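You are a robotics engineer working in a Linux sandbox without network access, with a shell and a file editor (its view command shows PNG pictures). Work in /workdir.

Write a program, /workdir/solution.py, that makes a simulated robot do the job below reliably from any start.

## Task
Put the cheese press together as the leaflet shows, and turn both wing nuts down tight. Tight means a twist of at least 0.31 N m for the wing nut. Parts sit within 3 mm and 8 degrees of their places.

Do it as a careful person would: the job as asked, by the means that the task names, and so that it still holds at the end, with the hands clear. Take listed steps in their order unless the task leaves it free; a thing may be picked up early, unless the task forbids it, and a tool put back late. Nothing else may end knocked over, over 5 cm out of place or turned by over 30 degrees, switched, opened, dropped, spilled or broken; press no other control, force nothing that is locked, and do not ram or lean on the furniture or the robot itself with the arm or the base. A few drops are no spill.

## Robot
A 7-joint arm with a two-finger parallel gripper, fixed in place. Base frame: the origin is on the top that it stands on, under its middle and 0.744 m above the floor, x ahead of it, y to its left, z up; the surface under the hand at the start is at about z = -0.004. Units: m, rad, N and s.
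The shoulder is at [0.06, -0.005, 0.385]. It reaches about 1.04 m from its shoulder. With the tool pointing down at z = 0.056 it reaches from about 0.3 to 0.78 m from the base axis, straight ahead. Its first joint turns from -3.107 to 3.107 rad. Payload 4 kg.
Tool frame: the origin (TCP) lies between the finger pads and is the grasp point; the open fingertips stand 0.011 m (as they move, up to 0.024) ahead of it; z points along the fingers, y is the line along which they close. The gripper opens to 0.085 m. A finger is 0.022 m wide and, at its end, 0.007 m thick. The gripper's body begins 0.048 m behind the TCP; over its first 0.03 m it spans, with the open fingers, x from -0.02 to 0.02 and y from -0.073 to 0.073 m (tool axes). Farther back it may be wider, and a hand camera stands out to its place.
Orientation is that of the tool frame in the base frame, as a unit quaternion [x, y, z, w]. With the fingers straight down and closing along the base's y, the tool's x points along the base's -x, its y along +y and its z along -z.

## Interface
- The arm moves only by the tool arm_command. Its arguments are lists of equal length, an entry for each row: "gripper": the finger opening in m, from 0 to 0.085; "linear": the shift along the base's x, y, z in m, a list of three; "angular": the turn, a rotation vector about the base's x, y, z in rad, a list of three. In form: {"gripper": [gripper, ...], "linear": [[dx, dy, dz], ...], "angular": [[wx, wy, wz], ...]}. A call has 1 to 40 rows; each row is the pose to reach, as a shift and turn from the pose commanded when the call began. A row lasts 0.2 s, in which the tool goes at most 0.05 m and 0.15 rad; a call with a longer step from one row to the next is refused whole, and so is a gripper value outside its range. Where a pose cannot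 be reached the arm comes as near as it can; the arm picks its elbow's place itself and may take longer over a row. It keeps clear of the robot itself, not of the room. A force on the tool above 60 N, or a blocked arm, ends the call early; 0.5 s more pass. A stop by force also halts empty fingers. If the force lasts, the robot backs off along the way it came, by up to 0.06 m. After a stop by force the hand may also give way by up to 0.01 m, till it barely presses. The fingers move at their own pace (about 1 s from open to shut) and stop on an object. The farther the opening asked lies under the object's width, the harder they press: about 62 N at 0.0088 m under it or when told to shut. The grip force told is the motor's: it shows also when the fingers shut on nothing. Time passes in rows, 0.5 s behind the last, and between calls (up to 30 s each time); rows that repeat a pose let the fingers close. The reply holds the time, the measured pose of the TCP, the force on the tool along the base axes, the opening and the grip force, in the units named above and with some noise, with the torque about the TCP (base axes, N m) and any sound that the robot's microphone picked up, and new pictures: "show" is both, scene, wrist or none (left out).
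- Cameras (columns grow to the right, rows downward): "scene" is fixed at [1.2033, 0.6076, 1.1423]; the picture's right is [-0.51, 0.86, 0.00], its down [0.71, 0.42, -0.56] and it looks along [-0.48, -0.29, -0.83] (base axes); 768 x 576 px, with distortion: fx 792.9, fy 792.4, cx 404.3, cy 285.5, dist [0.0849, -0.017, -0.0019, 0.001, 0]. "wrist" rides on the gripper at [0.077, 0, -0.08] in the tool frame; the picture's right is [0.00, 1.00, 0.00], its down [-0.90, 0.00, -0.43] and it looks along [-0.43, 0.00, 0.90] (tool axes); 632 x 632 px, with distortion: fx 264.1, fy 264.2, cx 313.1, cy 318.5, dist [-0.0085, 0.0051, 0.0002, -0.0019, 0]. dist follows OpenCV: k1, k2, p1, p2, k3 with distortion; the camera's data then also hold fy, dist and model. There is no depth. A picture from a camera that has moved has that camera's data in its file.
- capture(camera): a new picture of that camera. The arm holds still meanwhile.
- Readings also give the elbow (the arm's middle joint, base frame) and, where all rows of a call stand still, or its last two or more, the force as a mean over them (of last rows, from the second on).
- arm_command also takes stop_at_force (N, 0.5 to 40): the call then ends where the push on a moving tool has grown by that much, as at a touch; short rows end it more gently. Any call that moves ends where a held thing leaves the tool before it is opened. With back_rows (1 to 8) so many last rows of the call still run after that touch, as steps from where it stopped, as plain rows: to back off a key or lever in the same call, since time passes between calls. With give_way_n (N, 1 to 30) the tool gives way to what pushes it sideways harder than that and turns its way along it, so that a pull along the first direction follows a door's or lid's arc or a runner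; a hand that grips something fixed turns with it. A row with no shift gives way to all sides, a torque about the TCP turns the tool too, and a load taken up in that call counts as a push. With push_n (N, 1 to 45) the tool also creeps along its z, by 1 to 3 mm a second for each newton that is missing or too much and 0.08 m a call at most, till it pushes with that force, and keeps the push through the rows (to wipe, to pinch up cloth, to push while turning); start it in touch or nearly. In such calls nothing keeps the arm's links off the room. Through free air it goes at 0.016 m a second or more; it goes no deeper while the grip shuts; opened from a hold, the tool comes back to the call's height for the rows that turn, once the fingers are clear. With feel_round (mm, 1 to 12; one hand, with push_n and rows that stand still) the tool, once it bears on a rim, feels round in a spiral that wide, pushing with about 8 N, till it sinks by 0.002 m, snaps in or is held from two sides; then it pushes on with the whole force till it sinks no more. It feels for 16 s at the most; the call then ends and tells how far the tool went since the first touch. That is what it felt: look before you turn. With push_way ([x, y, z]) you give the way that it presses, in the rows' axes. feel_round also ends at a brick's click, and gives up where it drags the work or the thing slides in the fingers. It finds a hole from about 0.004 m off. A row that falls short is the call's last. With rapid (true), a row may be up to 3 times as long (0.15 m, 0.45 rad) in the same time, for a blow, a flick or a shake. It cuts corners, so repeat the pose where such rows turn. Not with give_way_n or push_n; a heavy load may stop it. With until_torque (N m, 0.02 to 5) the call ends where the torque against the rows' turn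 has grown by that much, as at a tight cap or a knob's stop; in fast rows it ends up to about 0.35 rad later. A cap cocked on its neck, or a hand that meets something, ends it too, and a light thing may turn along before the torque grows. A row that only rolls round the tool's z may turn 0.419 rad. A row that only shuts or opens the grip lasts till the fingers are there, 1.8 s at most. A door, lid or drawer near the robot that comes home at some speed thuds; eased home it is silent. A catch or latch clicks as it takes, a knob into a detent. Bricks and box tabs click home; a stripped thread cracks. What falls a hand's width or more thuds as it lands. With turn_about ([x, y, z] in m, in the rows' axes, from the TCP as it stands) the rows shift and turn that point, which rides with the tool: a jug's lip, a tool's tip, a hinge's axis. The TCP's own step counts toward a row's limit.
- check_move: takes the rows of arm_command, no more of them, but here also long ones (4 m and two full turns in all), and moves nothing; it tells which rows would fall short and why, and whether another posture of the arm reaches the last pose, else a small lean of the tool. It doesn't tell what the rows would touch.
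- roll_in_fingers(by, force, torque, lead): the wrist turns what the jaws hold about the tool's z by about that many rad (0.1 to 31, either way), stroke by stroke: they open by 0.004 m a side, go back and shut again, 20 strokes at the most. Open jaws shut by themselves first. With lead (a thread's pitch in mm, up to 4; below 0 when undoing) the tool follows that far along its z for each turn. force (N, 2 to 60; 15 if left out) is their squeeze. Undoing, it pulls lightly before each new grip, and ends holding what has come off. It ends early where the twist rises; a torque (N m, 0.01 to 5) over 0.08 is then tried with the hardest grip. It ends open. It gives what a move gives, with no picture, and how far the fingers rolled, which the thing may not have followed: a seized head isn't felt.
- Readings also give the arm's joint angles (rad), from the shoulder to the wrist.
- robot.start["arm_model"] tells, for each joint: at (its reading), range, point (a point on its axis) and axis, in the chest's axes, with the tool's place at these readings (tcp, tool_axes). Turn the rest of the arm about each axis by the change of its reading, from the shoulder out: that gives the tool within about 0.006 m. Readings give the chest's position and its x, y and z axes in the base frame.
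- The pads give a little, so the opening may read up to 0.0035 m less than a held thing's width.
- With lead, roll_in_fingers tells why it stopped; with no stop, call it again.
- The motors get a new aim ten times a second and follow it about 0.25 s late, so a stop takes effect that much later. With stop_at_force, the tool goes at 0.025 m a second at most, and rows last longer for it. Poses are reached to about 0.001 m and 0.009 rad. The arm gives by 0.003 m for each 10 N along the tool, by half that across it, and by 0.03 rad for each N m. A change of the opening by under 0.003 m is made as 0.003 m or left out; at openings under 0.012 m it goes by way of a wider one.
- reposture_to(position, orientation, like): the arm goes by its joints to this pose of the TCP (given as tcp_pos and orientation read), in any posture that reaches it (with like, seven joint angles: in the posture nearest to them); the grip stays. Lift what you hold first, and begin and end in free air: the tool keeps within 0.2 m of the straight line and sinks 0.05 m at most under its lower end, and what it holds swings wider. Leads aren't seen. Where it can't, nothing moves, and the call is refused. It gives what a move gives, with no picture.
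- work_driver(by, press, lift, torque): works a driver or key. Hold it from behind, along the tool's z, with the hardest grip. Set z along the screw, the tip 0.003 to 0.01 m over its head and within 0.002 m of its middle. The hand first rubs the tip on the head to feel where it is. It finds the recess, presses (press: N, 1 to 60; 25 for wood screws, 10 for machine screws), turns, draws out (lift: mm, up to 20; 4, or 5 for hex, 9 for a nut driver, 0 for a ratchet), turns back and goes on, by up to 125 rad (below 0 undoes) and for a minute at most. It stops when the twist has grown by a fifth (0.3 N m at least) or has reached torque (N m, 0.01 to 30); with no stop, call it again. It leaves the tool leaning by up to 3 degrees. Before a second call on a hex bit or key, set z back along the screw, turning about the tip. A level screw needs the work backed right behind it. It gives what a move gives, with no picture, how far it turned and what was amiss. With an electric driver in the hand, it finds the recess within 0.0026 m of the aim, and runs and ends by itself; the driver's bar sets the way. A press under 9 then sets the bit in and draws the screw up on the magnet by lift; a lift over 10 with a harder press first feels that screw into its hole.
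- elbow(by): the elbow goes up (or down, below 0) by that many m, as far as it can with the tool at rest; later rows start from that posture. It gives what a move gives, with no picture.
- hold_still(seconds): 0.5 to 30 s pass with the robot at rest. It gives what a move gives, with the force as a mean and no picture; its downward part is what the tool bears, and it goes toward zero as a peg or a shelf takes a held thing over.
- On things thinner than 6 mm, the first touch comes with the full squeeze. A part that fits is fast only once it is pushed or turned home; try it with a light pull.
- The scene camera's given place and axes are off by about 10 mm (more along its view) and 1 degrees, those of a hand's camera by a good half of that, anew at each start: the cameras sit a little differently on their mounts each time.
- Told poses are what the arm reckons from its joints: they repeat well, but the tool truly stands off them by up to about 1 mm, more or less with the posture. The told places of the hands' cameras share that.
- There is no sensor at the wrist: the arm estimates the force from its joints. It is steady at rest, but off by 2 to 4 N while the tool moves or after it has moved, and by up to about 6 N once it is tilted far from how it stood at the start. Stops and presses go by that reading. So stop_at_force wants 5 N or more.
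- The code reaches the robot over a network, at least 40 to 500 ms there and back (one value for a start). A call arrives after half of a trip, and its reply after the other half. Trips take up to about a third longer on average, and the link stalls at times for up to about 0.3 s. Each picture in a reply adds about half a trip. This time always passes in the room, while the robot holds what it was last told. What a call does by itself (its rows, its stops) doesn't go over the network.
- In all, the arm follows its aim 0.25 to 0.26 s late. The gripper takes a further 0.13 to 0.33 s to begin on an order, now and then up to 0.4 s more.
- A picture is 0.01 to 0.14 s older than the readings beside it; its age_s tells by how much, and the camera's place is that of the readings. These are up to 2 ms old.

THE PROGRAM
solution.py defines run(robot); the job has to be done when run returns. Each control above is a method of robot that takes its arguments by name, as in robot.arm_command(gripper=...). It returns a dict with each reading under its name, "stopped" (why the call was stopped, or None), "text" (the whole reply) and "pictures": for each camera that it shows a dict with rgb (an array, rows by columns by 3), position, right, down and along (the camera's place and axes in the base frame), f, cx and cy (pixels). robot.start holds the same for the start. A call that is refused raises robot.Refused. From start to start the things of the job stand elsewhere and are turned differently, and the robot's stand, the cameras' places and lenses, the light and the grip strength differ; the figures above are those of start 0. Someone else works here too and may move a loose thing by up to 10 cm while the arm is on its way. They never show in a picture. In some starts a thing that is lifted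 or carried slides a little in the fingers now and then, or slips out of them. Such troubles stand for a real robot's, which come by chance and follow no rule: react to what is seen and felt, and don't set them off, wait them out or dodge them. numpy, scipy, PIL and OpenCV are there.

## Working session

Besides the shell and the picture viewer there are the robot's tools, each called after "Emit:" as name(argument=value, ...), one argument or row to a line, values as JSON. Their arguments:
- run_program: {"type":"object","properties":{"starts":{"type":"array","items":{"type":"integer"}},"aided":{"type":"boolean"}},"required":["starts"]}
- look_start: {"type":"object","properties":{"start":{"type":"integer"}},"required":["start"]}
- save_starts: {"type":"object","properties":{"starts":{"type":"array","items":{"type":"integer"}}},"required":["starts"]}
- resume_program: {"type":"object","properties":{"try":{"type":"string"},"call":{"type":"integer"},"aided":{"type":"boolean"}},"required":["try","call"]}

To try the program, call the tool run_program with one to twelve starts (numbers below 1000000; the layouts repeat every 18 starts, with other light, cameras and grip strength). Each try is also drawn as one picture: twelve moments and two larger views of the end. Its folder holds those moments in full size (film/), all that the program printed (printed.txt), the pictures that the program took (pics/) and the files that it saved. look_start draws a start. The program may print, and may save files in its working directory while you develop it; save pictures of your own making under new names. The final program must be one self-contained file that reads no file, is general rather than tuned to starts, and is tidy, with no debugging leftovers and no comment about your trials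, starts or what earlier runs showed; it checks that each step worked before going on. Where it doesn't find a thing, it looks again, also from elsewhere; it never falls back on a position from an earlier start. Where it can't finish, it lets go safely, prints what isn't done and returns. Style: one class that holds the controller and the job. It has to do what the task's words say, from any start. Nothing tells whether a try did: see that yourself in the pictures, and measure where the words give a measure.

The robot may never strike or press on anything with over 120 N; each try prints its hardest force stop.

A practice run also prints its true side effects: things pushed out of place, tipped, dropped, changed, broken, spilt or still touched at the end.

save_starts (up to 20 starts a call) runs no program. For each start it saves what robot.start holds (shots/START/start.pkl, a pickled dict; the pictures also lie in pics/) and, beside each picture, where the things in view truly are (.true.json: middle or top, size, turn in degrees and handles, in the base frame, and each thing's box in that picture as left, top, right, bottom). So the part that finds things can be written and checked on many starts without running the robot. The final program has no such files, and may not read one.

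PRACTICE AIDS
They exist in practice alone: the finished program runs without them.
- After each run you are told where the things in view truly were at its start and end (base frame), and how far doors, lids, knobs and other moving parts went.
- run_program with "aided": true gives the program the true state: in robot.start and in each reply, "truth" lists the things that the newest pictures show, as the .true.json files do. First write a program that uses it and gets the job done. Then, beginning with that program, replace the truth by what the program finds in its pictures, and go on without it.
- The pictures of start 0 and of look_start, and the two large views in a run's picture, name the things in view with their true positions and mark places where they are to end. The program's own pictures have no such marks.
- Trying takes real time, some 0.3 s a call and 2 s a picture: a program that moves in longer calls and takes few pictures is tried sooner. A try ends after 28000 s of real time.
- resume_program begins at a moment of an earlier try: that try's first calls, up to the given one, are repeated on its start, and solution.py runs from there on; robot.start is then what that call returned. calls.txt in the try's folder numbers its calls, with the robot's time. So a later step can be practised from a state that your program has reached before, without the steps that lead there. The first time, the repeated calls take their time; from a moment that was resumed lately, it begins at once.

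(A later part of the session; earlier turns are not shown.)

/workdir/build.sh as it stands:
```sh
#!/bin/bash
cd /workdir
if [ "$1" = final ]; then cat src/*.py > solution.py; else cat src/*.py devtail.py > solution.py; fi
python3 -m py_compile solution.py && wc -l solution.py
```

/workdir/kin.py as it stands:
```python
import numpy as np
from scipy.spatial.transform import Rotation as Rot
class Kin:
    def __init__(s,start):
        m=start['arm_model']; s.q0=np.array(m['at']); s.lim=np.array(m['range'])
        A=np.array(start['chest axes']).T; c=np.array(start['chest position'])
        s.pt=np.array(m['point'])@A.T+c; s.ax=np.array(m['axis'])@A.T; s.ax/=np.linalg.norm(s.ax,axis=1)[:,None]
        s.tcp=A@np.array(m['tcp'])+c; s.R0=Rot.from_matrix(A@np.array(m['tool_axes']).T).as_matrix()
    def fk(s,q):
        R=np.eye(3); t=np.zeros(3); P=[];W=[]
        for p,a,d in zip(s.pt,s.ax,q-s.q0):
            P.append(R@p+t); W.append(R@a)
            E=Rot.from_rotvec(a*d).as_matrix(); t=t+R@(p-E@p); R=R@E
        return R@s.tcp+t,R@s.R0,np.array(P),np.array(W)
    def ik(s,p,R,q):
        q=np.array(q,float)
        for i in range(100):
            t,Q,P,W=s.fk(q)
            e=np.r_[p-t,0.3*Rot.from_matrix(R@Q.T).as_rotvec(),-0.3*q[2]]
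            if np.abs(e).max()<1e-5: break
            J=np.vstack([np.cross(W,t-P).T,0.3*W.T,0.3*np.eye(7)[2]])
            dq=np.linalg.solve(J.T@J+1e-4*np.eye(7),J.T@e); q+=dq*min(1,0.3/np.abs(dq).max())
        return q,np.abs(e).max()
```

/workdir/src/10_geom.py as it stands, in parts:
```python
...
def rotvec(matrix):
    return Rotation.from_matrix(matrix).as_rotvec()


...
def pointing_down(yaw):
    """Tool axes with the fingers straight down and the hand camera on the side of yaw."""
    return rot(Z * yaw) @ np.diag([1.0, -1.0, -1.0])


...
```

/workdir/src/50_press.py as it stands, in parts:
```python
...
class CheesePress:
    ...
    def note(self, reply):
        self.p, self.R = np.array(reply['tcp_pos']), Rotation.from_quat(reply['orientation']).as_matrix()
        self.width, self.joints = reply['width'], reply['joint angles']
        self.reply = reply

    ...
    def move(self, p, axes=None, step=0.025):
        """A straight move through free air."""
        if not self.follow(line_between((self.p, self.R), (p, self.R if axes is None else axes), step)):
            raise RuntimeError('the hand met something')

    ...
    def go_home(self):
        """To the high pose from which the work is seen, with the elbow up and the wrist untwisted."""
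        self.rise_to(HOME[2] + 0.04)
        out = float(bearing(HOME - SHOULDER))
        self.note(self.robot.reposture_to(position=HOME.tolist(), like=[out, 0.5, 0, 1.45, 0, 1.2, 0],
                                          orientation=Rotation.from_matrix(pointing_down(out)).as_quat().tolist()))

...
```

View /workdir/start0/pics/000_scene.png

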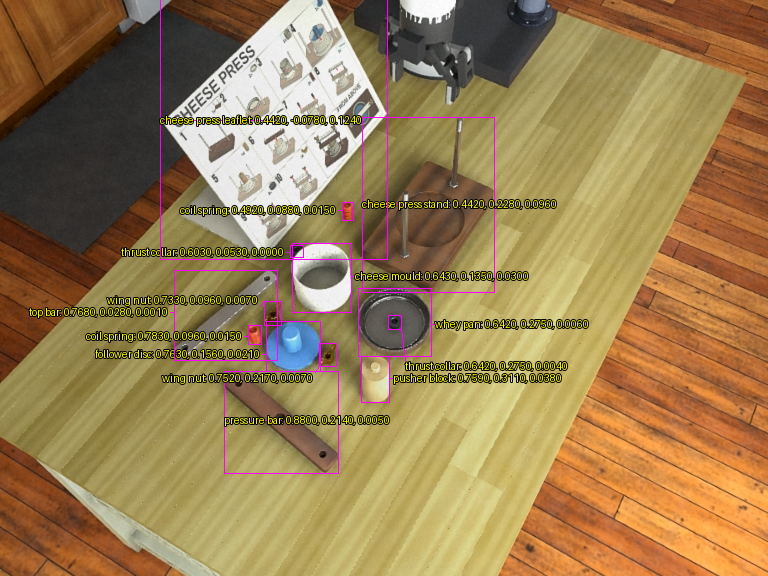

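```bash
cd /workdir && cat runs/011_start10/printed.txt | tail -60; sed -n '1,200p' runs/011_start10/dev_calls.txt | cut -c1-210 | tail -45; tail -5 runs/011_start10/calls.txt | cut -c1-200
```

```text
[53]   held w 22.8 (22.6) hold [ 0.1  0.1 25.9] q [ 0.1   1.   -0.09  1.51  0.12  0.63  0.54]
[53]   set down collar [475.  150.    2.6] yaw 45 tilt 0 sc 0.00
[61] found pan [592.1  83.5   8. ] yaw 0 tilt 0 sc 0.68 (err [1.1 0.5 1. ] tilt 0)
[61] ===== ('pan', 0) t 131.6
[65] found pan [592.   83.4   8. ] yaw 0 tilt 0 sc 0.65 (err [1.  0.4 1. ] tilt 0)
[65]   pick direct True lean 0 skew 0 yaw 15 p [-15.3  57.2  34.6]
[79]   held w 2.8 (2.3) hold [-15.2  57.2  34.6] q [ 0.26  0.98  0.    1.53 -0.01  0.62  0.01]
[81]   aim [376.5  75.1  62.4] stand [397.   19.5] 5.37 deg sc 0.66 q [ 0.22  0.25 -0.01  2.1   0.    0.79  0.13]
[88]   aim [376.1  75.5  62.4] stand [396.6  19.9] 5.31 deg sc 0.64 q [ 0.22  0.74 -0.01  2.27  0.01  0.14  0.13]
[93]   lowered: off [ 0.5  0.  -0.4]
[95] ===== ('mould', 0) t 183.2
[99] found mould [601.9 -44.8  32.5] yaw 0 tilt 0 sc 0.67 (err [-0.1  0.2  1.5] tilt 0)
[99]   pick direct True lean 0 skew 0 yaw -15 p [-11.9 -44.5  70. ]
[113]   held w 4.0 (2.3) hold [-12.  -44.5  69.6] q [-0.07  0.92  0.18  1.52 -0.22  0.71  0.07]
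[115]   aim [377.2 -22.  101.2] stand [396.5  19.9] 5.33 deg sc 0.58 q [ 0.14  0.16  0.25  2.07 -0.05  0.91 -0.3 ]
[119]   aim [377.  -22.2 101.2] stand [396.2  19.7] 5.55 deg sc 0.56 q [-0.01  0.61  0.1   2.28 -0.24  0.26 -0.12]
[124]   lowered: off [ 0.4  0.7 -0.8]
[126] ===== ('follower', 0) t 233.8
[130] found follower [722.7 -24.9  23.5] yaw 0 tilt 0 sc 0.67 (err [0.7 0.1 1.5] tilt 0)
[130]   pick direct True lean 0 skew 0 yaw -45 p [ 0.   0.  53.6]
[144]   held w 28.4 (28.3) hold [ 0.7 -0.7 54.8] q [ 0.06  1.2   0.26  0.91 -0.28  1.06 -0.61]
[146]   aim [397.3  18.8  90.4] stand [396.5  19.5] 5.61 deg sc 0.59 q [ 0.28  0.23  0.27  2.05 -0.08  0.87 -0.66]
[153]   aim [397.5  19.2  90.4] stand [396.7  19.8] 5.57 deg sc 0.57 q [ 0.2   0.5   0.19  2.2  -0.21  0.45 -0.54]
[159]   lowered: off [ 0.3  0.1 -0.8]
[161] ===== ('pusher', 0) t 295.5
[165] found pusher [700.   68.9  40.5] yaw 0 tilt 0 sc 0.67 (err [ 0.  -0.1  0.5] tilt 0)
[165]   pick direct True lean 0 skew 0 yaw 0 p [ 0.   0.  71.8]
[179]   held w 43.6 (43.5) hold [-0.6  0.  71.7] q [ 0.13  1.12  0.06  1.02 -0.05  1.01 -0.08]
[181]   aim [396.   19.5 115.5] stand [396.5  19.2] 5.68 deg sc 0.57 q [ 0.23  0.2   0.21  2.01 -0.05  0.94 -0.69]
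[188]   aim [396.   20.2 115.5] stand [396.5  19.9] 5.68 deg sc 0.53 q [ 0.18  0.49  0.16  2.19 -0.14  0.48 -0.6 ]
[191]   lowered: off [-0.  -0.1 -0.3]
[193] ===== ('pressure bar', 0) t 351.1
[197] found pressure bar [819.2 108.1   7. ] yaw 97 tilt 0 sc 0.71 (err [1.2 0.1 1. ] tilt 0)
[197]   pick direct False lean 0 skew 9 yaw 97 p [-0.   2.7 27.1]
[199] end t 366.3 real 445
Traceback (most recent call last):
  File "solution.py", line 1317, in run
    try: main(job)
         ~~~~^^^^^
  File "<string>", line 1, in main
  File "solution.py", line 1244, in assemble
    self.fit_part(name, side)
    ~~~~~~~~~~~~~^^^^^^^^^^^^
  File "solution.py", line 1288, in g
    r=f(self,*a,**k)
  File "solution.py", line 1201, in fit_part
    near = self.shift(part, hold, views).p
           ~~~~~~~~~~^^^^^^^^^^^^^^^^^^^
  File "solution.py", line 1221, in shift
    self.pick_up(part, hold, views)
    ~~~~~~~~~~~~^^^^^^^^^^^^^^^^^^^
  File "solution.py", line 1288, in g
    r=f(self,*a,**k)
  File "solution.py", line 1109, in pick_up
    raise RuntimeError(f'the {part.name} is no longer where it was')
RuntimeError: the pressure bar is no longer where it was
144 arm_command 3 {} t 264.2 [0.7232, -0.0255, 0.0724] F [-0.2, 3.4, -0.3] T [-0.48, -0.13, -0.19] w 0.0284 74.5 q [ 0.06  1.2   0.26  0.91 -0.28  1.06 -0.61]  
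145 arm_command 19 {} t 268.7 [0.397, 0.0195, 0.2834] F [1.36, 0.96, 0.48] T [-0.03, 0.12, -0.1] w 0.0284 74.8 q [ 0.28  0.23  0.27  2.05 -0.08  0.87 -0.66]  
147 arm_command 1 {} t 269.8 [0.3971, 0.0183, 0.2829] F [-0.3, 2.7, -0.9] T [-0.35, -0.24, -0.08] w 0.0284 74.4 q [ 0.28  0.23  0.27  2.05 -0.08  0.87 -0.65]  
148 arm_command 1 {} t 270.8 [0.3966, 0.0192, 0.2835] F [1.3, 2.9, 0.3] T [-0.3, -0.01, 0.04] w 0.0284 74.9 q [ 0.28  0.23  0.27  2.04 -0.09  0.89 -0.65]  
149 arm_command 1 {} t 271.7 [0.3981, 0.019, 0.2833] F [-1.2, 2.6, 0.6] T [-0.33, -0.39, 0.0] w 0.0284 75.3 q [ 0.28  0.23  0.27  2.04 -0.08  0.87 -0.65]  
150 arm_command 1 {} t 272.6 [0.3972, 0.0184, 0.2842] F [0.9, 1.4, -1.7] T [-0.14, -0.02, 0.0] w 0.0284 74.9 q [ 0.28  0.23  0.27  2.05 -0.08  0.87 -0.65]  
151 arm_command 24 {'stop_at_force': 10} t 278.0 [0.3976, 0.0189, 0.1671] F [0.3, -0.9, 1.3] T [0.19, -0.09, 0.04] w 0.0284 74.5 q [ 0.2   0.48  0.2   2.2  -0.2   0.47 -0.54]  
152 arm_command 1 {'stop_at_force': 10} t 278.8 [0.3965, 0.0193, 0.1622] F [1.6, 0.8, 0.4] T [-0.07, 0.07, 0.01] w 0.0284 74.5 q [ 0.2   0.5   0.19  2.2  -0.21  0.45 -0.54]  
154 arm_command 1 {} t 279.9 [0.3981, 0.0189, 0.1622] F [0.9, 2.9, 0.2] T [-0.43, -0.04, -0.08] w 0.0284 75.2 q [ 0.19  0.5   0.19  2.2  -0.2   0.46 -0.53]  
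155 arm_command 1 {} t 280.8 [0.3983, 0.0191, 0.1629] F [-0.8, 2.6, 1.7] T [-0.37, -0.25, -0.12] w 0.0284 75.1 q [ 0.2   0.5   0.19  2.2  -0.21  0.46 -0.54]  
156 arm_command 1 {} t 281.6 [0.3968, 0.0192, 0.1625] F [1.8, 1.0, -0.1] T [-0.13, 0.1, -0.07] w 0.0284 74.5 q [ 0.2   0.5   0.19  2.2  -0.21  0.45 -0.54]  
157 arm_command 1 {} t 282.5 [0.3974, 0.0197, 0.1617] F [-1.5, 1.4, 0.3] T [-0.22, -0.39, -0.07] w 0.0284 75.2 q [ 0.2   0.5   0.19  2.2  -0.21  0.45 -0.54]  
158 arm_command 24 {'stop_at_force': 7} t 287.9 [0.397, 0.019, 0.1141] F [-0.5, 0.7, 2.0] T [0.0, -0.17, -0.01] w 0.0284 74.8 q [ 0.14  0.63  0.12  2.23 -0.25  0.29 -0.49]  
159 arm_command 16 {'stop_at_force': 7} t 291.7 [0.3978, 0.0193, 0.0896] F [0.8, -0.7, 1.7] T [0.05, 0.09, -0.04] w 0.0284 75.0 q [ 0.12  0.7   0.09  2.23 -0.27  0.22 -0.48] stopped in row 16: the force on the 
160 arm_command 3 {} t 293.3 [0.3978, 0.0192, 0.0895] F [0.7, -0.67, 0.95] T [0.08, 0.02, -0.02] w 0.0428 0.1 q [ 0.12  0.7   0.09  2.23 -0.27  0.22 -0.48]  
161 arm_command 7 {} t 295.5 [0.3981, 0.0187, 0.2586] F [0.4, 0.7, 1.8] T [-0.07, -0.08, -0.04] w 0.0428 0.1 q [ 0.28  0.28  0.28  2.09 -0.1   0.79 -0.63]  
162 arm_command 15 {} t 299.9 [0.6943, 0.0687, 0.1599] F [1.3, 0.3, 2.4] T [-0.15, 0.22, -0.22] w 0.0852 0.1 q [ 0.2   0.98  0.22  1.11 -0.22  1.03 -0.66]  
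164 arm_command 20 {} t 304.8 [0.6938, 0.0676, 0.16] F [-0.46, 1.86, 1.43] T [-0.24, -0.19, -0.13] w 0.0852 0.2 q [ 0.03  0.98 -0.16  1.11  0.15  1.01  0.71]  
166 arm_command 13 {} t 310.3 [0.7009, 0.0691, 0.1215] F [0.9, 1.1, 3.1] T [-0.21, 0.09, -0.07] w 0.0572 0.1 q [ 0.13  1.07  0.05  1.01 -0.05  1.06 -0.08]  
168 arm_command 1 {} t 311.6 [0.6993, 0.0692, 0.1002] F [-0.5, 1.3, 1.0] T [-0.15, -0.15, -0.23] w 0.0572 0.0 q [ 0.13  1.1   0.05  1.03 -0.05  1.02 -0.08]  
169 arm_command 1 {} t 312.6 [0.7001, 0.0686, 0.0993] F [1.2, 0.4, 0.8] T [-0.01, 0.08, -0.18] w 0.0572 0.0 q [ 0.12  1.11  0.05  1.01 -0.05  1.03 -0.07]  
170 arm_command 1 {} t 314.2 [0.7002, 0.0687, 0.101] F [-0.2, 2.7, 0.7] T [-0.44, -0.12, -0.22] w 0.0572 0.0 q [ 0.13  1.1   0.06  1.02 -0.05  1.02 -0.08]  
171 arm_command 1 {} t 315.1 [0.6998, 0.0696, 0.0999] F [0.0, 1.3, 2.9] T [-0.32, -0.08, -0.25] w 0.0572 0.0 q [ 0.13  1.1   0.05  1.01 -0.05  1.03 -0.07]  
172 arm_command 10 {'stop_at_force': 7} t 317.7 [0.6996, 0.0686, 0.069] F [0.0, 1.7, 2.9] T [-0.17, -0.04, 0.03] w 0.0572 0.0 q [ 0.13  1.15  0.05  1.03 -0.05  0.96 -0.08]  
173 arm_command 1 {} t 318.6 [0.6998, 0.0687, 0.0707] F [-0.8, 1.9, 2.0] T [-0.23, -0.14, -0.02] w 0.0572 0.1 q [ 0.13  1.14  0.05  1.03 -0.05  0.96 -0.08]  
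174 arm_command 1 {} t 319.4 [0.6995, 0.0692, 0.0704] F [1.6, 0.4, 1.6] T [0.04, 0.13, -0.06] w 0.0572 0.1 q [ 0.13  1.15  0.05  1.01 -0.06  0.99 -0.08]  
175 arm_command 1 {} t 320.3 [0.7014, 0.0688, 0.0705] F [0.7, 1.2, 1.6] T [-0.08, 0.07, -0.04] w 0.0572 0.0 q [ 0.12  1.15  0.05  1.02 -0.06  0.97 -0.07]  
176 arm_command 1 {} t 321.1 [0.6995, 0.0691, 0.07] F [-2.0, 0.8, 2.4] T [-0.09, -0.35, -0.13] w 0.0572 0.0 q [ 0.13  1.15  0.06  1.02 -0.05  0.98 -0.08]  
177 arm_command 3 {} t 323.2 [0.6994, 0.069, 0.0701] F [-2.17, 0.87, 2.64] T [-0.09, -0.33, -0.13] w 0.0436 64.1 q [ 0.13  1.15  0.06  1.02 -0.05  0.98 -0.08]  
179 arm_command 3 {} t 324.7 [0.6991, 0.0689, 0.0903] F [0.6, 3.2, 1.2] T [-0.47, 0.08, -0.2] w 0.0436 64.5 q [ 0.13  1.12  0.06  1.02 -0.05  1.01 -0.08]  
180 arm_command 18 {} t 328.9 [0.3965, 0.02, 0.2995] F [0.44, 2.1, 0.36] T [-0.22, -0.09, -0.04] w 0.0436 64.0 q [ 0.23  0.2   0.21  2.01 -0.05  0.94 -0.69]  
182 arm_command 1 {} t 330.0 [0.396, 0.0192, 0.3001] F [1.0, 1.8, 0.4] T [-0.17, 0.05, -0.15] w 0.0436 64.4 q [ 0.23  0.2   0.21  2.01 -0.05  0.94 -0.69]  
183 arm_command 1 {} t 330.9 [0.3958, 0.0195, 0.2989] F [-0.4, 2.3, 2.1] T [-0.28, -0.2, -0.15] w 0.0436 64.3 q [ 0.23  0.21  0.21  2.01 -0.04  0.94 -0.69]  
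184 arm_command 1 {} t 331.7 [0.3969, 0.0199, 0.2998] F [0.4, 3.6, 1.7] T [-0.54, 0.02, -0.23] w 0.0436 64.1 q [ 0.23  0.2   0.21  2.01 -0.05  0.94 -0.69]  
185 arm_command 1 {} t 332.5 [0.3956, 0.019, 0.2992] F [1.6, 2.6, 1.1] T [-0.37, 0.2, -0.28] w 0.0436 64.4 q [ 0.23  0.2   0.21  2.01 -0.05  0.93 -0.69]  
186 arm_command 24 {'stop_at_force': 10} t 338.0 [0.3955, 0.0196, 0.1804] F [1.1, 2.8, 1.3] T [-0.44, 0.13, 0.08] w 0.0436 64.2 q [ 0.18  0.45  0.16  2.18 -0.13  0.52 -0.6 ]  
187 arm_command 3 {'stop_at_force': 10} t 339.2 [0.3958, 0.02, 0.1657] F [0.0, 0.9, 0.4] T [-0.01, -0.08, 0.01] w 0.0436 64.1 q [ 0.18  0.49  0.16  2.19 -0.14  0.48 -0.6 ]  
189 arm_command 1 {} t 340.4 [0.3961, 0.02, 0.166] F [0.9, 1.3, 1.1] T [-0.1, 0.06, 0.03] w 0.0436 64.2 q [ 0.17  0.49  0.15  2.19 -0.15  0.47 -0.59]  
190 arm_command 24 {'stop_at_force': 7} t 345.8 [0.3965, 0.0206, 0.1188] F [-0.4, 1.2, 2.7] T [-0.15, -0.09, -0.04] w 0.0436 64.0 q [ 0.13  0.62  0.1   2.22 -0.18  0.32 -0.56]  
191 arm_command 6 {'stop_at_force': 7} t 347.5 [0.396, 0.0201, 0.1152] F [-0.7, 1.6, 3.7] T [-0.07, -0.15, -0.08] w 0.0436 64.3 q [ 0.14  0.62  0.11  2.23 -0.19  0.3  -0.57] stopped in row 5: the force on the t
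192 arm_command 3 {} t 349.2 [0.396, 0.0201, 0.1152] F [-0.39, 1.47, 2.81] T [-0.09, -0.2, -0.1] w 0.0576 0.1 q [ 0.14  0.62  0.11  2.23 -0.19  0.3  -0.57]  
193 arm_command 6 {} t 351.1 [0.3955, 0.0197, 0.2587] F [1.0, 1.0, 1.0] T [-0.16, 0.04, -0.05] w 0.0576 0.0 q [ 0.24  0.27  0.22  2.09 -0.07  0.79 -0.67]  
194 arm_command 17 {} t 355.7 [0.7671, 0.1002, 0.1678] F [-1.9, 0.1, 2.3] T [0.07, -0.25, -0.11] w 0.0852 0.1 q [ 0.21  0.98  0.16  1.12 -0.2   0.75 -0.67]  
196 arm_command 23 {} t 361.2 [0.7665, 0.1004, 0.1692] F [-1.1, 1.93, 1.85] T [-0.25, -0.28, -0.23] w 0.0852 0.1 q [ 0.03  0.99 -0.23  1.12  0.27  0.74  0.64]  
198 arm_command 15 {} t 366.3 [0.8104, 0.1066, 0.0771] F [0.9, 1.2, 2.4] T [-0.18, 0.08, -0.19] w 0.0464 0.0 q [ 0.06  1.36 -0.36  0.54  0.4   1.11  1.43]  
195 355.9 s capture
196 361.2 s arm_command
197 361.4 s capture
198 366.3 s arm_command
199 366.4 s capture
```

```bash
cd /workdir && cat lib.py | head -90; cat exp2.py | head -60; cat runs/011_start10/dev_calls.txt | cut -c1-170 | sed -n '22,60p'
```

```text
import numpy as np, cv2, json, pickle, time
from scipy.spatial.transform import Rotation as Rot
from kin import Kin
np.set_printoptions(precision=4,suppress=True,linewidth=160)
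CAM=np.array([0.076,0,-0.081])
def Rz(a): return Rot.from_euler('z',a).as_matrix()
def Ry(a): return Rot.from_euler('y',a).as_matrix()
def Rx(a): return Rot.from_euler('x',a).as_matrix()
def wrap(a): return (a+np.pi)%(2*np.pi)-np.pi
def down(yaw):
    """tool down; yaw: direction from TCP to the camera"""
    return Rz(yaw)@np.diag([1.,-1,-1])
class Arm:
    def __init__(s,robot):
        s.r=robot; s.g=0.085; s.K=Kin(robot.start); s.take(robot.start)
    def take(s,r):
        s.last=r; s.p=np.array(r['tcp_pos'],float); s.R=Rot.from_quat(r['orientation']).as_matrix(); s.q=np.array(r['joint angles'])
        if r['stopped']: print('  STOP',r['stopped'])
        for k in r:
            if k.startswith('out of'): print('  SHORT',r[k])
        return r
    def az(s,p): return np.arctan2(p[1],p[0]-0.06)
    def go(s,p=None,R=None,g=None,v=0.04,w=0.13,hold=0,**kw):
        p=s.p if p is None else np.array(p,float); R=s.R if R is None else R; g=s.g if g is None else g
        for it in range(4):
            d=p-s.p; q=Rot.from_matrix(R@s.R.T).as_quat(); psi=wrap(2*np.arctan2(q[2],q[3]))
            j7=s.q[6]+psi-wrap(s.az(p)-s.az(s.p)); psi+=wrap(j7)-j7
            rest=Rot.from_matrix(R@s.R.T@Rz(-psi)).as_rotvec()
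            ww=0.4 if np.linalg.norm(d)<0.002 and np.linalg.norm(rest)<0.005 and False else w
            n=max(1,int(np.ceil(max(np.linalg.norm(d)/v,(abs(psi)+np.linalg.norm(rest))/ww))))
            m=min(n,40-hold); fr=[(i+1)/n for i in range(m)]+[m/n]*hold
            k=dict(kw)
            if m<n: k.pop('show',None)
            ang=[(Rot.from_rotvec(rest*f)*Rot.from_euler('z',psi*f)).as_rotvec().tolist() for f in fr]
            s.g=g
            r=s.take(s.r.arm_command(gripper=[g]*len(fr),linear=[(d*f).tolist() for f in fr],angular=ang,**k))
            if m==n or r['stopped']: return r
    def rel(s,d,v=0.04,g=None,hold=0,**kw):
        d=np.array(d,float); g=s.g if g is None else g; s.g=g
        n=max(1,int(np.ceil(np.linalg.norm(d)/v))); fr=[(i+1)/n for i in range(n)]+[1]*hold
        return s.take(s.r.arm_command(gripper=[g]*len(fr),linear=[(d*f).tolist() for f in fr],angular=[[0,0,0]]*len(fr),**kw))
    def grip(s,g,**kw):
        return s.rel([0,0,0],g=g,hold=2,**kw)
    def say(s,t=''):
        r=s.last; print(t,'t',r['time'],'p',s.p,'F',r.get('mean force',r['contact_force']),'T',r['torque'],'w',r['width'],r['grip_force'],'q',np.round(s.q,2),[ (k,r[k]) for k in r if k not in STD])
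STD=['stopped', 'text', 'time', 'tcp_pos', 'orientation', 'contact_force', 'mean force', 'torque', 'width', 'grip_force', 'joint angles', 'elbow', "joints allow a turn about the tool's z of", 'chest position', 'chest axes', 'truth', 'pictures']
class Rec:
    """wraps robot; keeps every reply that has pictures"""
    def __init__(s,robot):
        s._r=robot; s.start=robot.start; s.Refused=robot.Refused; s.log=[]
    def __getattr__(s,n):
        f=getattr(s._r,n)
        def g(**k):
            r=f(**k)
            if isinstance(r,dict) and r.get('pictures'): s.log.append(r)
            return r
        return g
    def dump(s):
        pickle.dump([s.start]+s.log,open('log.pkl','wb'))
def find(r,name): return [o for o in r['truth'] if o['name']==name]
from exp1 import *
import dev
from dev import make_part,fit,ON_TABLE,SHIFT_Z,view_of,make_map,candidates,bearing,TURN_X,TURN_Y,TURN_Z,SHIFT_X,SHIFT_Y,rot,Z
M=np.array([-0.3,-3.8,-7.3,0.35,5.7,3.1])/1000; ZV=-0.0016
def see(a,name,xy,R0=None,z=ZV,yaw=None,h=0.13):
    yaw=a.az(np.r_[xy,0]) if yaw is None else yaw
    c=np.array([*xy,h])-0.06*np.r_[dirv(yaw),0]
    a.go([a.p[0],a.p[1],max(a.p[2],0.28 if np.linalg.norm(a.p[:2]-ST)<0.2 else 0)])
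    a.go([c[0],c[1],max(a.p[2],h)],down(yaw),g=0.085)
    a.go(c,down(yaw),hold=2,show='wrist'); v=view_of(a.last,M)
    ch=make_map([v],np.r_[xy,0],0.16 if 'bar' in name else 0.04,0.0015)
    C=candidates(ch,make_part(name,[0,0,z],np.eye(3) if R0 is None else R0,1.0),np.arange(0,np.pi*(1 if R0 is None else 2),0.02 if 'bar' in name else 0.1) if dev.KINDS[name].length else [0],3)
    c=max([fit(c,[v],ON_TABLE) for c in C],key=lambda c:c.score); print('see',name,c.p,np.degrees(bearing(c.R[:,0])),c.score); return c
def upper(a):
    b=see(a,'pressure bar',[0.78,0.108]); y=bearing(b.R[:,0]); n=np.r_[dirv(y-np.pi/2),0]; n*=np.sign(n[0])
    lean=np.radians(22); R=rot(np.cross(n,Z)*lean)@down(y)
    w=0.05; low=-R[:,2]*tip(w)+Z*(w/2+0.007)*np.sin(lean)
    p=np.r_[b.p[:2],z0+0.001]+low
    a.go(p-R[:,2]*0.05,R,g=w); a.go(p,R,v=0.006,stop_at_force=10); a.say('lean down')
    a.grip(0.026); a.say('grip'); a.rel([0,0,0.01],hold=2,show='both'); a.rel(-n*0.11,v=0.03); a.rel([0,0,-0.02],v=0.004,stop_at_force=8); a.say('put'); a.grip(0.055); a.rel([0,0,0.08])
    b=see(a,'pressure bar',b.p[:2]-n[:2]*0.11); y=bearing(b.R[:,0])
    pick(a,b.p[:2],0.002,0.032,y,0.05)
    put(a,ST,SY,z0+0.2004+0.002+0.024+0.012,0.11,0.044,via=0.28,f=10)
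    for s,xy in ((1,[0.797,-0.046]),(-1,[0.529,-0.13])):
        c=see(a,'spring',xy); print('spring'); pick(a,c.p[:2],0.018,0.0176,0.05,0.035,sq=0.004)
        put(a,ST+s*U*0.0898,SY+1.57,z0+0.2004+0.018+0.024+0.015,0.09,0.03,via=0.29)
    b=see(a,'top bar',[0.748,-0.129]); y=bearing(b.R[:,0]); y=wrap(2*y)/2
    pick(a,b.p[:2],0.001,0.0246,y,0.045)
    put(a,ST,SY,z0+0.2004+0.001+0.024+0.012,0.06,0.04,via=0.28,f=10)
    for s,xy in ((1,[0.765,0.063]),(-1,[0.55,0.22])):
        c=see(a,'collar',xy); print('collar'); pick(a,c.p[:2],0.001,0.0226,0.05,0.04,sq=0.004)
        put(a,ST+s*U*0.0898,SY+1.57,z0+0.2004+0.001+0.024+0.02,0.05,0.035,via=0.28)
41 arm_command 1 {} t 99.6 [0.591, 0.0839, 0.057] F [1.2, 1.2, 1.2] T [-0.1, 0.1, 0.06] w 0.0368 0.1 q [ 0.1   0.99 -0.08  1.51  0.12  0.65  0.54]  
42 arm_command 1 {} t 100.4 [0.5913, 0.083, 0.0581] F [-0.6, 0.8, 0.6] T [-0.02, -0.16, -0.11] w 0.0368 0.0 q [ 0.1   0.98 -0.09  1.52  0.12  0.64  0.54]  
43 arm_command 1 {} t 101.2 [0.5925, 0.0835, 0.0571] F [-0.1, 1.5, 2.0] T [-0.24, -0.04, -0.01] w 0.0368 0.0 q [ 0.11  0.99 -0.08  1.51  0.12  0.65  0.53]  
44 arm_command 1 {} t 102.1 [0.5915, 0.0844, 0.0588] F [-0.9, 1.8, 0.2] T [-0.39, -0.23, -0.02] w 0.0368 0.2 q [ 0.1   0.98 -0.09  1.52  0.12  0.64  0.55]  
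45 arm_command 11 {'stop_at_force': 7} t 104.9 [0.5922, 0.0837, 0.0272] F [-2.6, 1.3, 1.6] T [-0.23, -0.46, -0.04] w 0.0368 0.0 q [ 0.11  1.04 -0.08  1.5   0.12  0.6   0.
46 arm_command 4 {'stop_at_force': 7} t 106.6 [0.592, 0.0836, 0.0258] F [-0.5, 1.3, 2.8] T [-0.23, -0.14, -0.05] w 0.0368 0.1 q [ 0.11  1.05 -0.08  1.5   0.12  0.6   0.54
47 arm_command 1 {} t 107.5 [0.592, 0.0837, 0.028] F [-1.6, 0.3, 0.5] T [-0.12, -0.43, -0.2] w 0.0368 0.0 q [ 0.1   1.04 -0.08  1.5   0.12  0.6   0.54]  
48 arm_command 1 {} t 108.3 [0.5924, 0.0829, 0.0292] F [-0.4, 0.3, -0.6] T [-0.1, -0.14, -0.11] w 0.0368 0.1 q [ 0.11  1.04 -0.07  1.51  0.12  0.6   0.53]  
49 arm_command 1 {} t 109.2 [0.5918, 0.0838, 0.0281] F [-0.6, 0.1, 0.4] T [-0.03, -0.17, -0.11] w 0.0368 0.1 q [ 0.11  1.04 -0.08  1.5   0.12  0.6   0.54]  
50 arm_command 1 {} t 110.0 [0.592, 0.0837, 0.0281] F [-0.5, 0.0, 0.3] T [-0.01, -0.14, -0.11] w 0.0368 0.1 q [ 0.11  1.04 -0.08  1.5   0.12  0.6   0.54]  
51 arm_command 3 {} t 112.2 [0.592, 0.0836, 0.0281] F [-0.54, 0.03, 0.42] T [-0.01, -0.14, -0.12] w 0.0228 64.1 q [ 0.11  1.04 -0.08  1.5   0.12  0.6   0.54]  
53 arm_command 3 {} t 113.7 [0.5914, 0.0835, 0.0482] F [0.0, 3.0, 0.3] T [-0.45, 0.03, -0.22] w 0.0228 63.9 q [ 0.1   1.   -0.09  1.51  0.12  0.63  0.54]  
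54 arm_command 12 {} t 116.7 [0.475, 0.1504, 0.0542] F [-1.2, 1.3, 3.1] T [-0.18, -0.31, 0.09] w 0.0228 63.7 q [ 0.21  0.89 -0.2   1.87  0.4   0.43  0.85]  
55 arm_command 21 {'stop_at_force': 7} t 121.1 [0.4757, 0.1498, 0.0245] F [-0.8, 0.7, 2.4] T [-0.15, -0.16, 0.07] w 0.0228 63.4 q [ 0.23  0.96 -0.17  1.87  0.42  0.35  0.
56 arm_command 3 {} t 122.8 [0.4757, 0.1498, 0.0245] F [-0.8, 1.84, 1.28] T [-0.27, -0.19, -0.01] w 0.0364 0.0 q [ 0.22  0.96 -0.18  1.87  0.42  0.35  0.85]  
57 arm_command 3 {} t 124.0 [0.4751, 0.1493, 0.0844] F [-2.4, 2.2, 1.5] T [-0.25, -0.43, -0.13] w 0.0364 0.1 q [ 0.17  0.83 -0.25  1.88  0.39  0.48  0.88]  
58 arm_command 11 {} t 126.9 [0.5923, 0.0839, 0.1275] F [-0.72, 2.7, 2.17] T [-0.6, -0.22, -0.04] w 0.0852 0.0 q [ 0.06  0.87 -0.17  1.49  0.18  0.8   0.67]  
60 arm_command 19 {} t 131.6 [0.5918, 0.0835, 0.1277] F [-1.23, 2.16, -0.26] T [-0.24, -0.25, -0.11] w 0.0852 0.1 q [ 0.3   0.86  0.25  1.52 -0.26  0.8  -0.6 ]  
62 arm_command 5 {} t 133.5 [0.592, 0.0834, 0.1289] F [0.3, 2.8, 1.28] T [-0.41, -0.03, -0.1] w 0.0852 0.0 q [ 0.3   0.86  0.25  1.52 -0.26  0.8  -0.6 ]  
64 arm_command 19 {} t 138.2 [0.5917, 0.0835, 0.1271] F [-0.2, 2.9, -0.4] T [-0.4, -0.04, -0.08] w 0.0852 0.1 q [ 0.05  0.87 -0.18  1.5   0.19  0.79  0.65]  
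66 arm_command 12 {} t 143.2 [0.5768, 0.141, 0.0833] F [1.2, 2.8, 2.3] T [-0.45, 0.04, -0.01] w 0.016 0.0 q [ 0.27  0.93  0.01  1.53 -0.01  0.69  0.01]  
68 arm_command 1 {} t 144.3 [0.5773, 0.141, 0.0635] F [0.9, 3.1, 1.4] T [-0.42, 0.04, 0.1] w 0.016 0.1 q [ 0.27  0.97  0.01  1.52 -0.01  0.65  0.01]  
69 arm_command 1 {} t 145.3 [0.5767, 0.1407, 0.0626] F [-0.5, 2.8, -0.5] T [-0.44, -0.1, 0.02] w 0.016 0.1 q [ 0.27  0.96  0.01  1.54 -0.02  0.63  0.  ]  
70 arm_command 1 {} t 146.1 [0.5758, 0.1404, 0.0627] F [1.2, 2.5, 3.5] T [-0.34, 0.15, -0.01] w 0.016 0.1 q [ 0.27  0.97  0.01  1.53 -0.01  0.65  0.01]  
71 arm_command 1 {} t 147.0 [0.5768, 0.141, 0.0636] F [-1.5, 2.8, 0.5] T [-0.44, -0.29, -0.06] w 0.016 0.0 q [ 0.27  0.97  0.01  1.53 -0.01  0.65  0.01]  
72 arm_command 11 {'stop_at_force': 7} t 150.0 [0.5766, 0.1411, 0.033] F [-0.2, 1.4, 2.8] T [-0.16, -0.13, 0.03] w 0.016 0.1 q [ 0.27  1.02  0.01  1.53 -0.02  0.58  0.  ]
73 arm_command 1 {} t 150.9 [0.5768, 0.1412, 0.0332] F [0.1, 2.9, 0.7] T [-0.41, -0.03, 0.0] w 0.016 0.1 q [ 0.27  1.03  0.01  1.52 -0.01  0.6   0.01]  
74 arm_command 1 {} t 151.7 [0.5765, 0.141, 0.033] F [0.3, 2.1, 0.6] T [-0.24, -0.1, -0.09] w 0.016 0.1 q [ 0.27  1.02  0.01  1.53 -0.02  0.58  0.  ]  
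75 arm_command 1 {} t 152.7 [0.5763, 0.1405, 0.0322] F [1.4, 1.0, 2.4] T [-0.13, 0.13, -0.03] w 0.016 0.1 q [ 0.27  1.03  0.01  1.52 -0.01  0.6   0.01]  
76 arm_command 1 {} t 153.6 [0.5767, 0.1409, 0.033] F [0.6, 1.6, 0.6] T [-0.25, -0.06, -0.11] w 0.016 0.0 q [ 0.27  1.02  0.01  1.53 -0.01  0.59  0.01]  
77 arm_command 3 {} t 155.6 [0.5767, 0.1409, 0.033] F [0.81, 1.29, 0.37] T [-0.3, 0.09, -0.06] w 0.0028 70.1 q [ 0.27  1.02  0.01  1.53 -0.01  0.58  0.01]  
79 arm_command 3 {} t 157.1 [0.5764, 0.141, 0.0541] F [0.1, 2.9, -0.7] T [-0.35, -0.08, -0.23] w 0.0028 70.4 q [ 0.26  0.98  0.    1.53 -0.01  0.62  0.01]  
80 arm_command 16 {} t 160.9 [0.3766, 0.0751, 0.2624] F [0.51, 2.11, 0.34] T [-0.22, 0.18, -0.04] w 0.0028 70.4 q [ 0.22  0.25 -0.01  2.1   0.    0.79  0.13]  
82 arm_command 1 {} t 162.0 [0.3769, 0.0753, 0.2621] F [-0.9, 3.2, -0.1] T [-0.42, -0.19, -0.06] w 0.0028 70.0 q [ 0.22  0.24 -0.01  2.11  0.    0.78  0.12]  
83 arm_command 1 {} t 162.8 [0.3771, 0.0755, 0.2632] F [-0.2, 0.9, 1.5] T [-0.1, -0.11, -0.04] w 0.0028 70.5 q [ 0.22  0.24 -0.01  2.11  0.    0.78  0.13]  
84 arm_command 1 {} t 163.7 [0.3761, 0.075, 0.2613] F [-0.3, 2.6, -0.8] T [-0.19, -0.06, 0.06] w 0.0028 70.3 q [ 0.22  0.25 -0.01  2.11  0.    0.79  0.12]  
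85 arm_command 1 {} t 164.5 [0.3761, 0.0745, 0.2625] F [-0.1, 1.9, 0.4] T [-0.07, -0.07, -0.03] w 0.0028 70.2 q [ 0.22  0.24 -0.01  2.11  0.    0.79  0.12]  
86 arm_command 24 {'stop_at_force': 10} t 169.9 [0.3767, 0.0752, 0.1435] F [0.2, 2.5, 1.2] T [-0.25, 0.03, -0.03] w 0.0028 70.2 q [ 0.21  0.53 -0.01  2.25  0.    0.35  0.
87 arm_command 14 {'stop_at_force': 10} t 173.4 [0.3767, 0.0749, 0.0743] F [-1.0, 2.8, 2.1] T [-0.46, -0.35, 0.01] w 0.0028 70.8 q [ 0.22  0.74 -0.01  2.27  0.01  0.14  0
```

```bash
cd /workdir && cat > devopts.py <<'E'
def main(job):
    r=job.robot
    job.go_home()
    job.move(np.array([0.42,0.0,0.30]),pointing_down(0.0))
    p0,R0=job.p.copy(),job.R.copy()
    def cmd(d,n,hold=0,**k):
        fr=[(i+1)/n for i in range(n)]+[1]*hold
        job.note(r.arm_command(gripper=[0.085]*len(fr),linear=[(np.array(d)*f).tolist() for f in fr],angular=[[0,0,0]]*len(fr),**k))
    def show(t,c): print(t,np.round((job.p-c)*1000,1),np.round(rotvec(job.R@R0.T)*1000,1),job.reply['time'])
    c=p0.copy()
    for hold in (0,3):
        for i in range(4):
            for d in ([0,0,-0.03],[0.03,0,0.03],[-0.03,0.01,0],[0,-0.01,0]):
                cmd(d,2,hold); c+=d; show('h%d %s'%(hold,d),c)
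    for i in range(3): cmd([0,0,0],3); show('still',c)
    for i in range(8): cmd([0.0003,0,0],1); c+=[0.0003,0,0]; show('tiny',c)
    for i in range(6): cmd([0,0,-0.002],4); c+=[0,0,-0.002]; show('slow',c)
    for i in range(3): cmd([0,0,-0.006],3,stop_at_force=7); c+=[0,0,-0.006]; show('feel',c)
    cmd([0.2,0,0],5); c+=[0.2,0,0]; show('fast',c)
    for i in range(4): job.note(r.hold_still(seconds=0.5)); show('hold',c)
E
./build.sh
```

```text
1320 solution.py
```

Emit:
run_program(
  starts=[10],
  aided=true,
)

```text
start 10: the program ran to its end; ended at 84 s after 60 calls; force stops 0; side effects: none; picture: runs/012_start10/film.png
truly, at the start (base frame, m): cheese press stand middle [0.397, 0.02, 0.098], turned -175.0 degrees; whey pan middle [0.591, 0.083, 0.007], turned -175.0 degrees; cheese mould middle [0.602, -0.045, 0.031], turned 4.0 degrees; follower disc middle [0.722, -0.025, 0.022], turned -175.0 degrees; pusher block middle [0.7, 0.069, 0.04], turned -94.0 degrees; pressure bar middle [0.818, 0.108, 0.006], turned -83.0 degrees; top bar middle [0.748, -0.129, 0.002], turned 2.0 degrees; coil spring middle [0.529, -0.13, 0.016], turned -27.0 degrees; thrust collar middle [0.765, 0.063, 0.002], turned 66.0 degrees; coil spring middle [0.797, -0.046, 0.016], turned -109.0 degrees; thrust collar middle [0.591, 0.083, 0.005], turned 95.0 degrees; wing nut middle [0.698, -0.087, 0.009], turned 5.0 degrees; wing nut middle [0.71, 0.146, 0.004], turned 120.0 degrees; cheese press leaflet middle [0.407, -0.28, 0.126], turned -174.0 degrees
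truly, at the end (base frame, m): cheese press stand middle [0.397, 0.02, 0.098], turned -175.0 degrees; whey pan middle [0.591, 0.083, 0.007], turned -175.0 degrees; cheese mould middle [0.602, -0.045, 0.031], turned 4.0 degrees; follower disc middle [0.722, -0.025, 0.022], turned -175.0 degrees; pusher block middle [0.7, 0.069, 0.04], turned -94.0 degrees; pressure bar middle [0.818, 0.108, 0.006], turned -83.0 degrees; top bar middle [0.748, -0.129, 0.002], turned 2.0 degrees; coil spring middle [0.529, -0.13, 0.016], turned -27.0 degrees; thrust collar middle [0.765, 0.063, 0.002], turned 66.0 degrees; coil spring middle [0.797, -0.046, 0.016], turned -109.0 degrees; thrust collar middle [0.591, 0.083, 0.005], turned 95.0 degrees; wing nut middle [0.698, -0.087, 0.009], turned 5.0 degrees; wing nut middle [0.71, 0.146, 0.004], turned 120.0 degrees; cheese press leaflet middle [0.407, -0.28, 0.126], turned -174.0 degrees
, 0] [0.1 0.1 0. ] [-2.  0.  2.] 14.7
h0 [0, -0.01, 0] [-0.2  0.2 -0.2] [0. 2. 2.] 15.8
h0 [0, 0, -0.03] [-0.1 -0.1 -0.3] [0. 4. 2.] 16.8
h0 [0.03, 0, 0.03] [-0.2 -0.2  0.3] [0. 4. 2.] 17.9
h0 [-0.03, 0.01, 0] [-0.3  0.1 -0.2] [-2. -0.  4.] 19.0
h0 [0, -0.01, 0] [-0.2  0.3 -0.2] [0. 2. 2.] 20.1
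h0 [0, 0, -0.03] [ 0.1  0.3 -0.5] [0. 4. 2.] 21.1
h0 [0.03, 0, 0.03] [-0.3  0.5 -0.1] [0. 4. 2.] 22.2
h0 [-0.03, 0.01, 0] [-0.7  0.2  0.5] [-2. -0.  4.] 23.2
h0 [0, -0.01, 0] [-0.3  0.2  0. ] [0. 2. 2.] 24.3
h0 [0, 0, -0.03] [ 0.   0.3 -0.4] [0. 4. 2.] 25.3
h0 [0.03, 0, 0.03] [-0.1  0.   0.1] [0. 2. 2.] 26.4
h0 [-0.03, 0.01, 0] [-0.6  0.3  0.4] [-2.  0.  2.] 27.4
h0 [0, -0.01, 0] [-0.4  0.1  0.3] [0. 2. 2.] 28.5
h3 [0, 0, -0.03] [-0.4  0.   0. ] [0. 2. 2.] 30.1
h3 [0.03, 0, 0.03] [-0.5  0.5  0.1] [0. 2. 2.] 31.8
h3 [-0.03, 0.01, 0] [-0.5  0.1  0.1] [0. 2. 2.] 33.4
h3 [0, -0.01, 0] [-0.1  0.4  0.2] [0. 2. 2.] 35.1
h3 [0, 0, -0.03] [0.4 0.2 0.2] [0. 2. 2.] 36.7
h3 [0.03, 0, 0.03] [0.3 0.5 0. ] [0. 2. 2.] 38.4
h3 [-0.03, 0.01, 0] [-0.2  0.   0.1] [0. 2. 2.] 40.0
h3 [0, -0.01, 0] [-0.2  0.6 -0.1] [0. 2. 2.] 41.6
h3 [0, 0, -0.03] [ 0.   0.2 -0.4] [0. 2. 2.] 43.3
h3 [0.03, 0, 0.03] [-0.5  0.4 -0.3] [0. 2. 2.] 44.9
h3 [-0.03, 0.01, 0] [-0.2  0.4  0. ] [0. 2. 2.] 46.5
h3 [0, -0.01, 0] [ 0.  -0.1 -0.1] [0. 2. 2.] 48.2
h3 [0, 0, -0.03] [-0.3  0.4 -0.3] [0. 2. 2.] 49.9
h3 [0.03, 0, 0.03] [-0.7  0.4  0.4] [0. 2. 2.] 51.5
h3 [-0.03, 0.01, 0] [-0.5  0.   0. ] [0. 2. 2.] 53.2
h3 [0, -0.01, 0] [-0.3 -0.1 -0.2] [0. 2. 2.] 54.9
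still [-0.3 -0.1 -0.2] [0. 2. 2.] 56.1
still [-0.3 -0.1 -0.2] [0. 2. 2.] 57.3
still [-0.3 -0.1 -0.2] [0. 2. 2.] 58.6
tiny [ 0.   0.7 -0.2] [0. 2. 2.] 59.4
tiny [-0.6  0.5 -0.1] [0. 2. 2.] 60.2
tiny [-0.   0.9 -0.3] [0. 2. 2.] 61.2
tiny [-0.  -0.2 -0.2] [0. 2. 2.] 62.0
tiny [-0.3 -0.2 -0.3] [0. 2. 2.] 62.9
tiny [-0.6 -0.2 -0.3] [0. 2. 2.] 63.7
tiny [ 0.3  0.6 -0.4] [0. 2. 2.] 64.5
tiny [-0.1  0.5 -0.4] [0. 2. 2.] 65.4
slow [-0.3  0.5 -0.4] [0. 2. 2.] 66.8
slow [-0.4  0.4  0.5] [0. 2. 2.] 68.2
slow [-0.3  0.3  0.4] [0. 2. 2.] 69.8
slow [-0.2  0.3  0.3] [0. 2. 2.] 71.2
slow [-0.2  0.4  0.1] [0. 2. 2.] 72.8
slow [-0.   0.3 -0.3] [0. 2. 2.] 74.2
feel [-0.2  0.4  0.4] [0. 2. 2.] 75.5
feel [-0.   0.5 -0.1] [0. 2. 2.] 76.7
feel [-0.1  0.5  0. ] [0. 2. 2.] 78.0
fast [0.3 0.1 0. ] [0. 4. 0.] 79.8
hold [-0.   0.2  0. ] [0. 2. 2.] 80.9
hold [-0.   0.2  0. ] [0. 2. 2.] 82.1
hold [-0.   0.2 -0.1] [0. 2. 2.] 83.3
hold [-0.   0.2  0. ] [0. 2. 2.] 84.4
[60] end t 84.4 real 57
```

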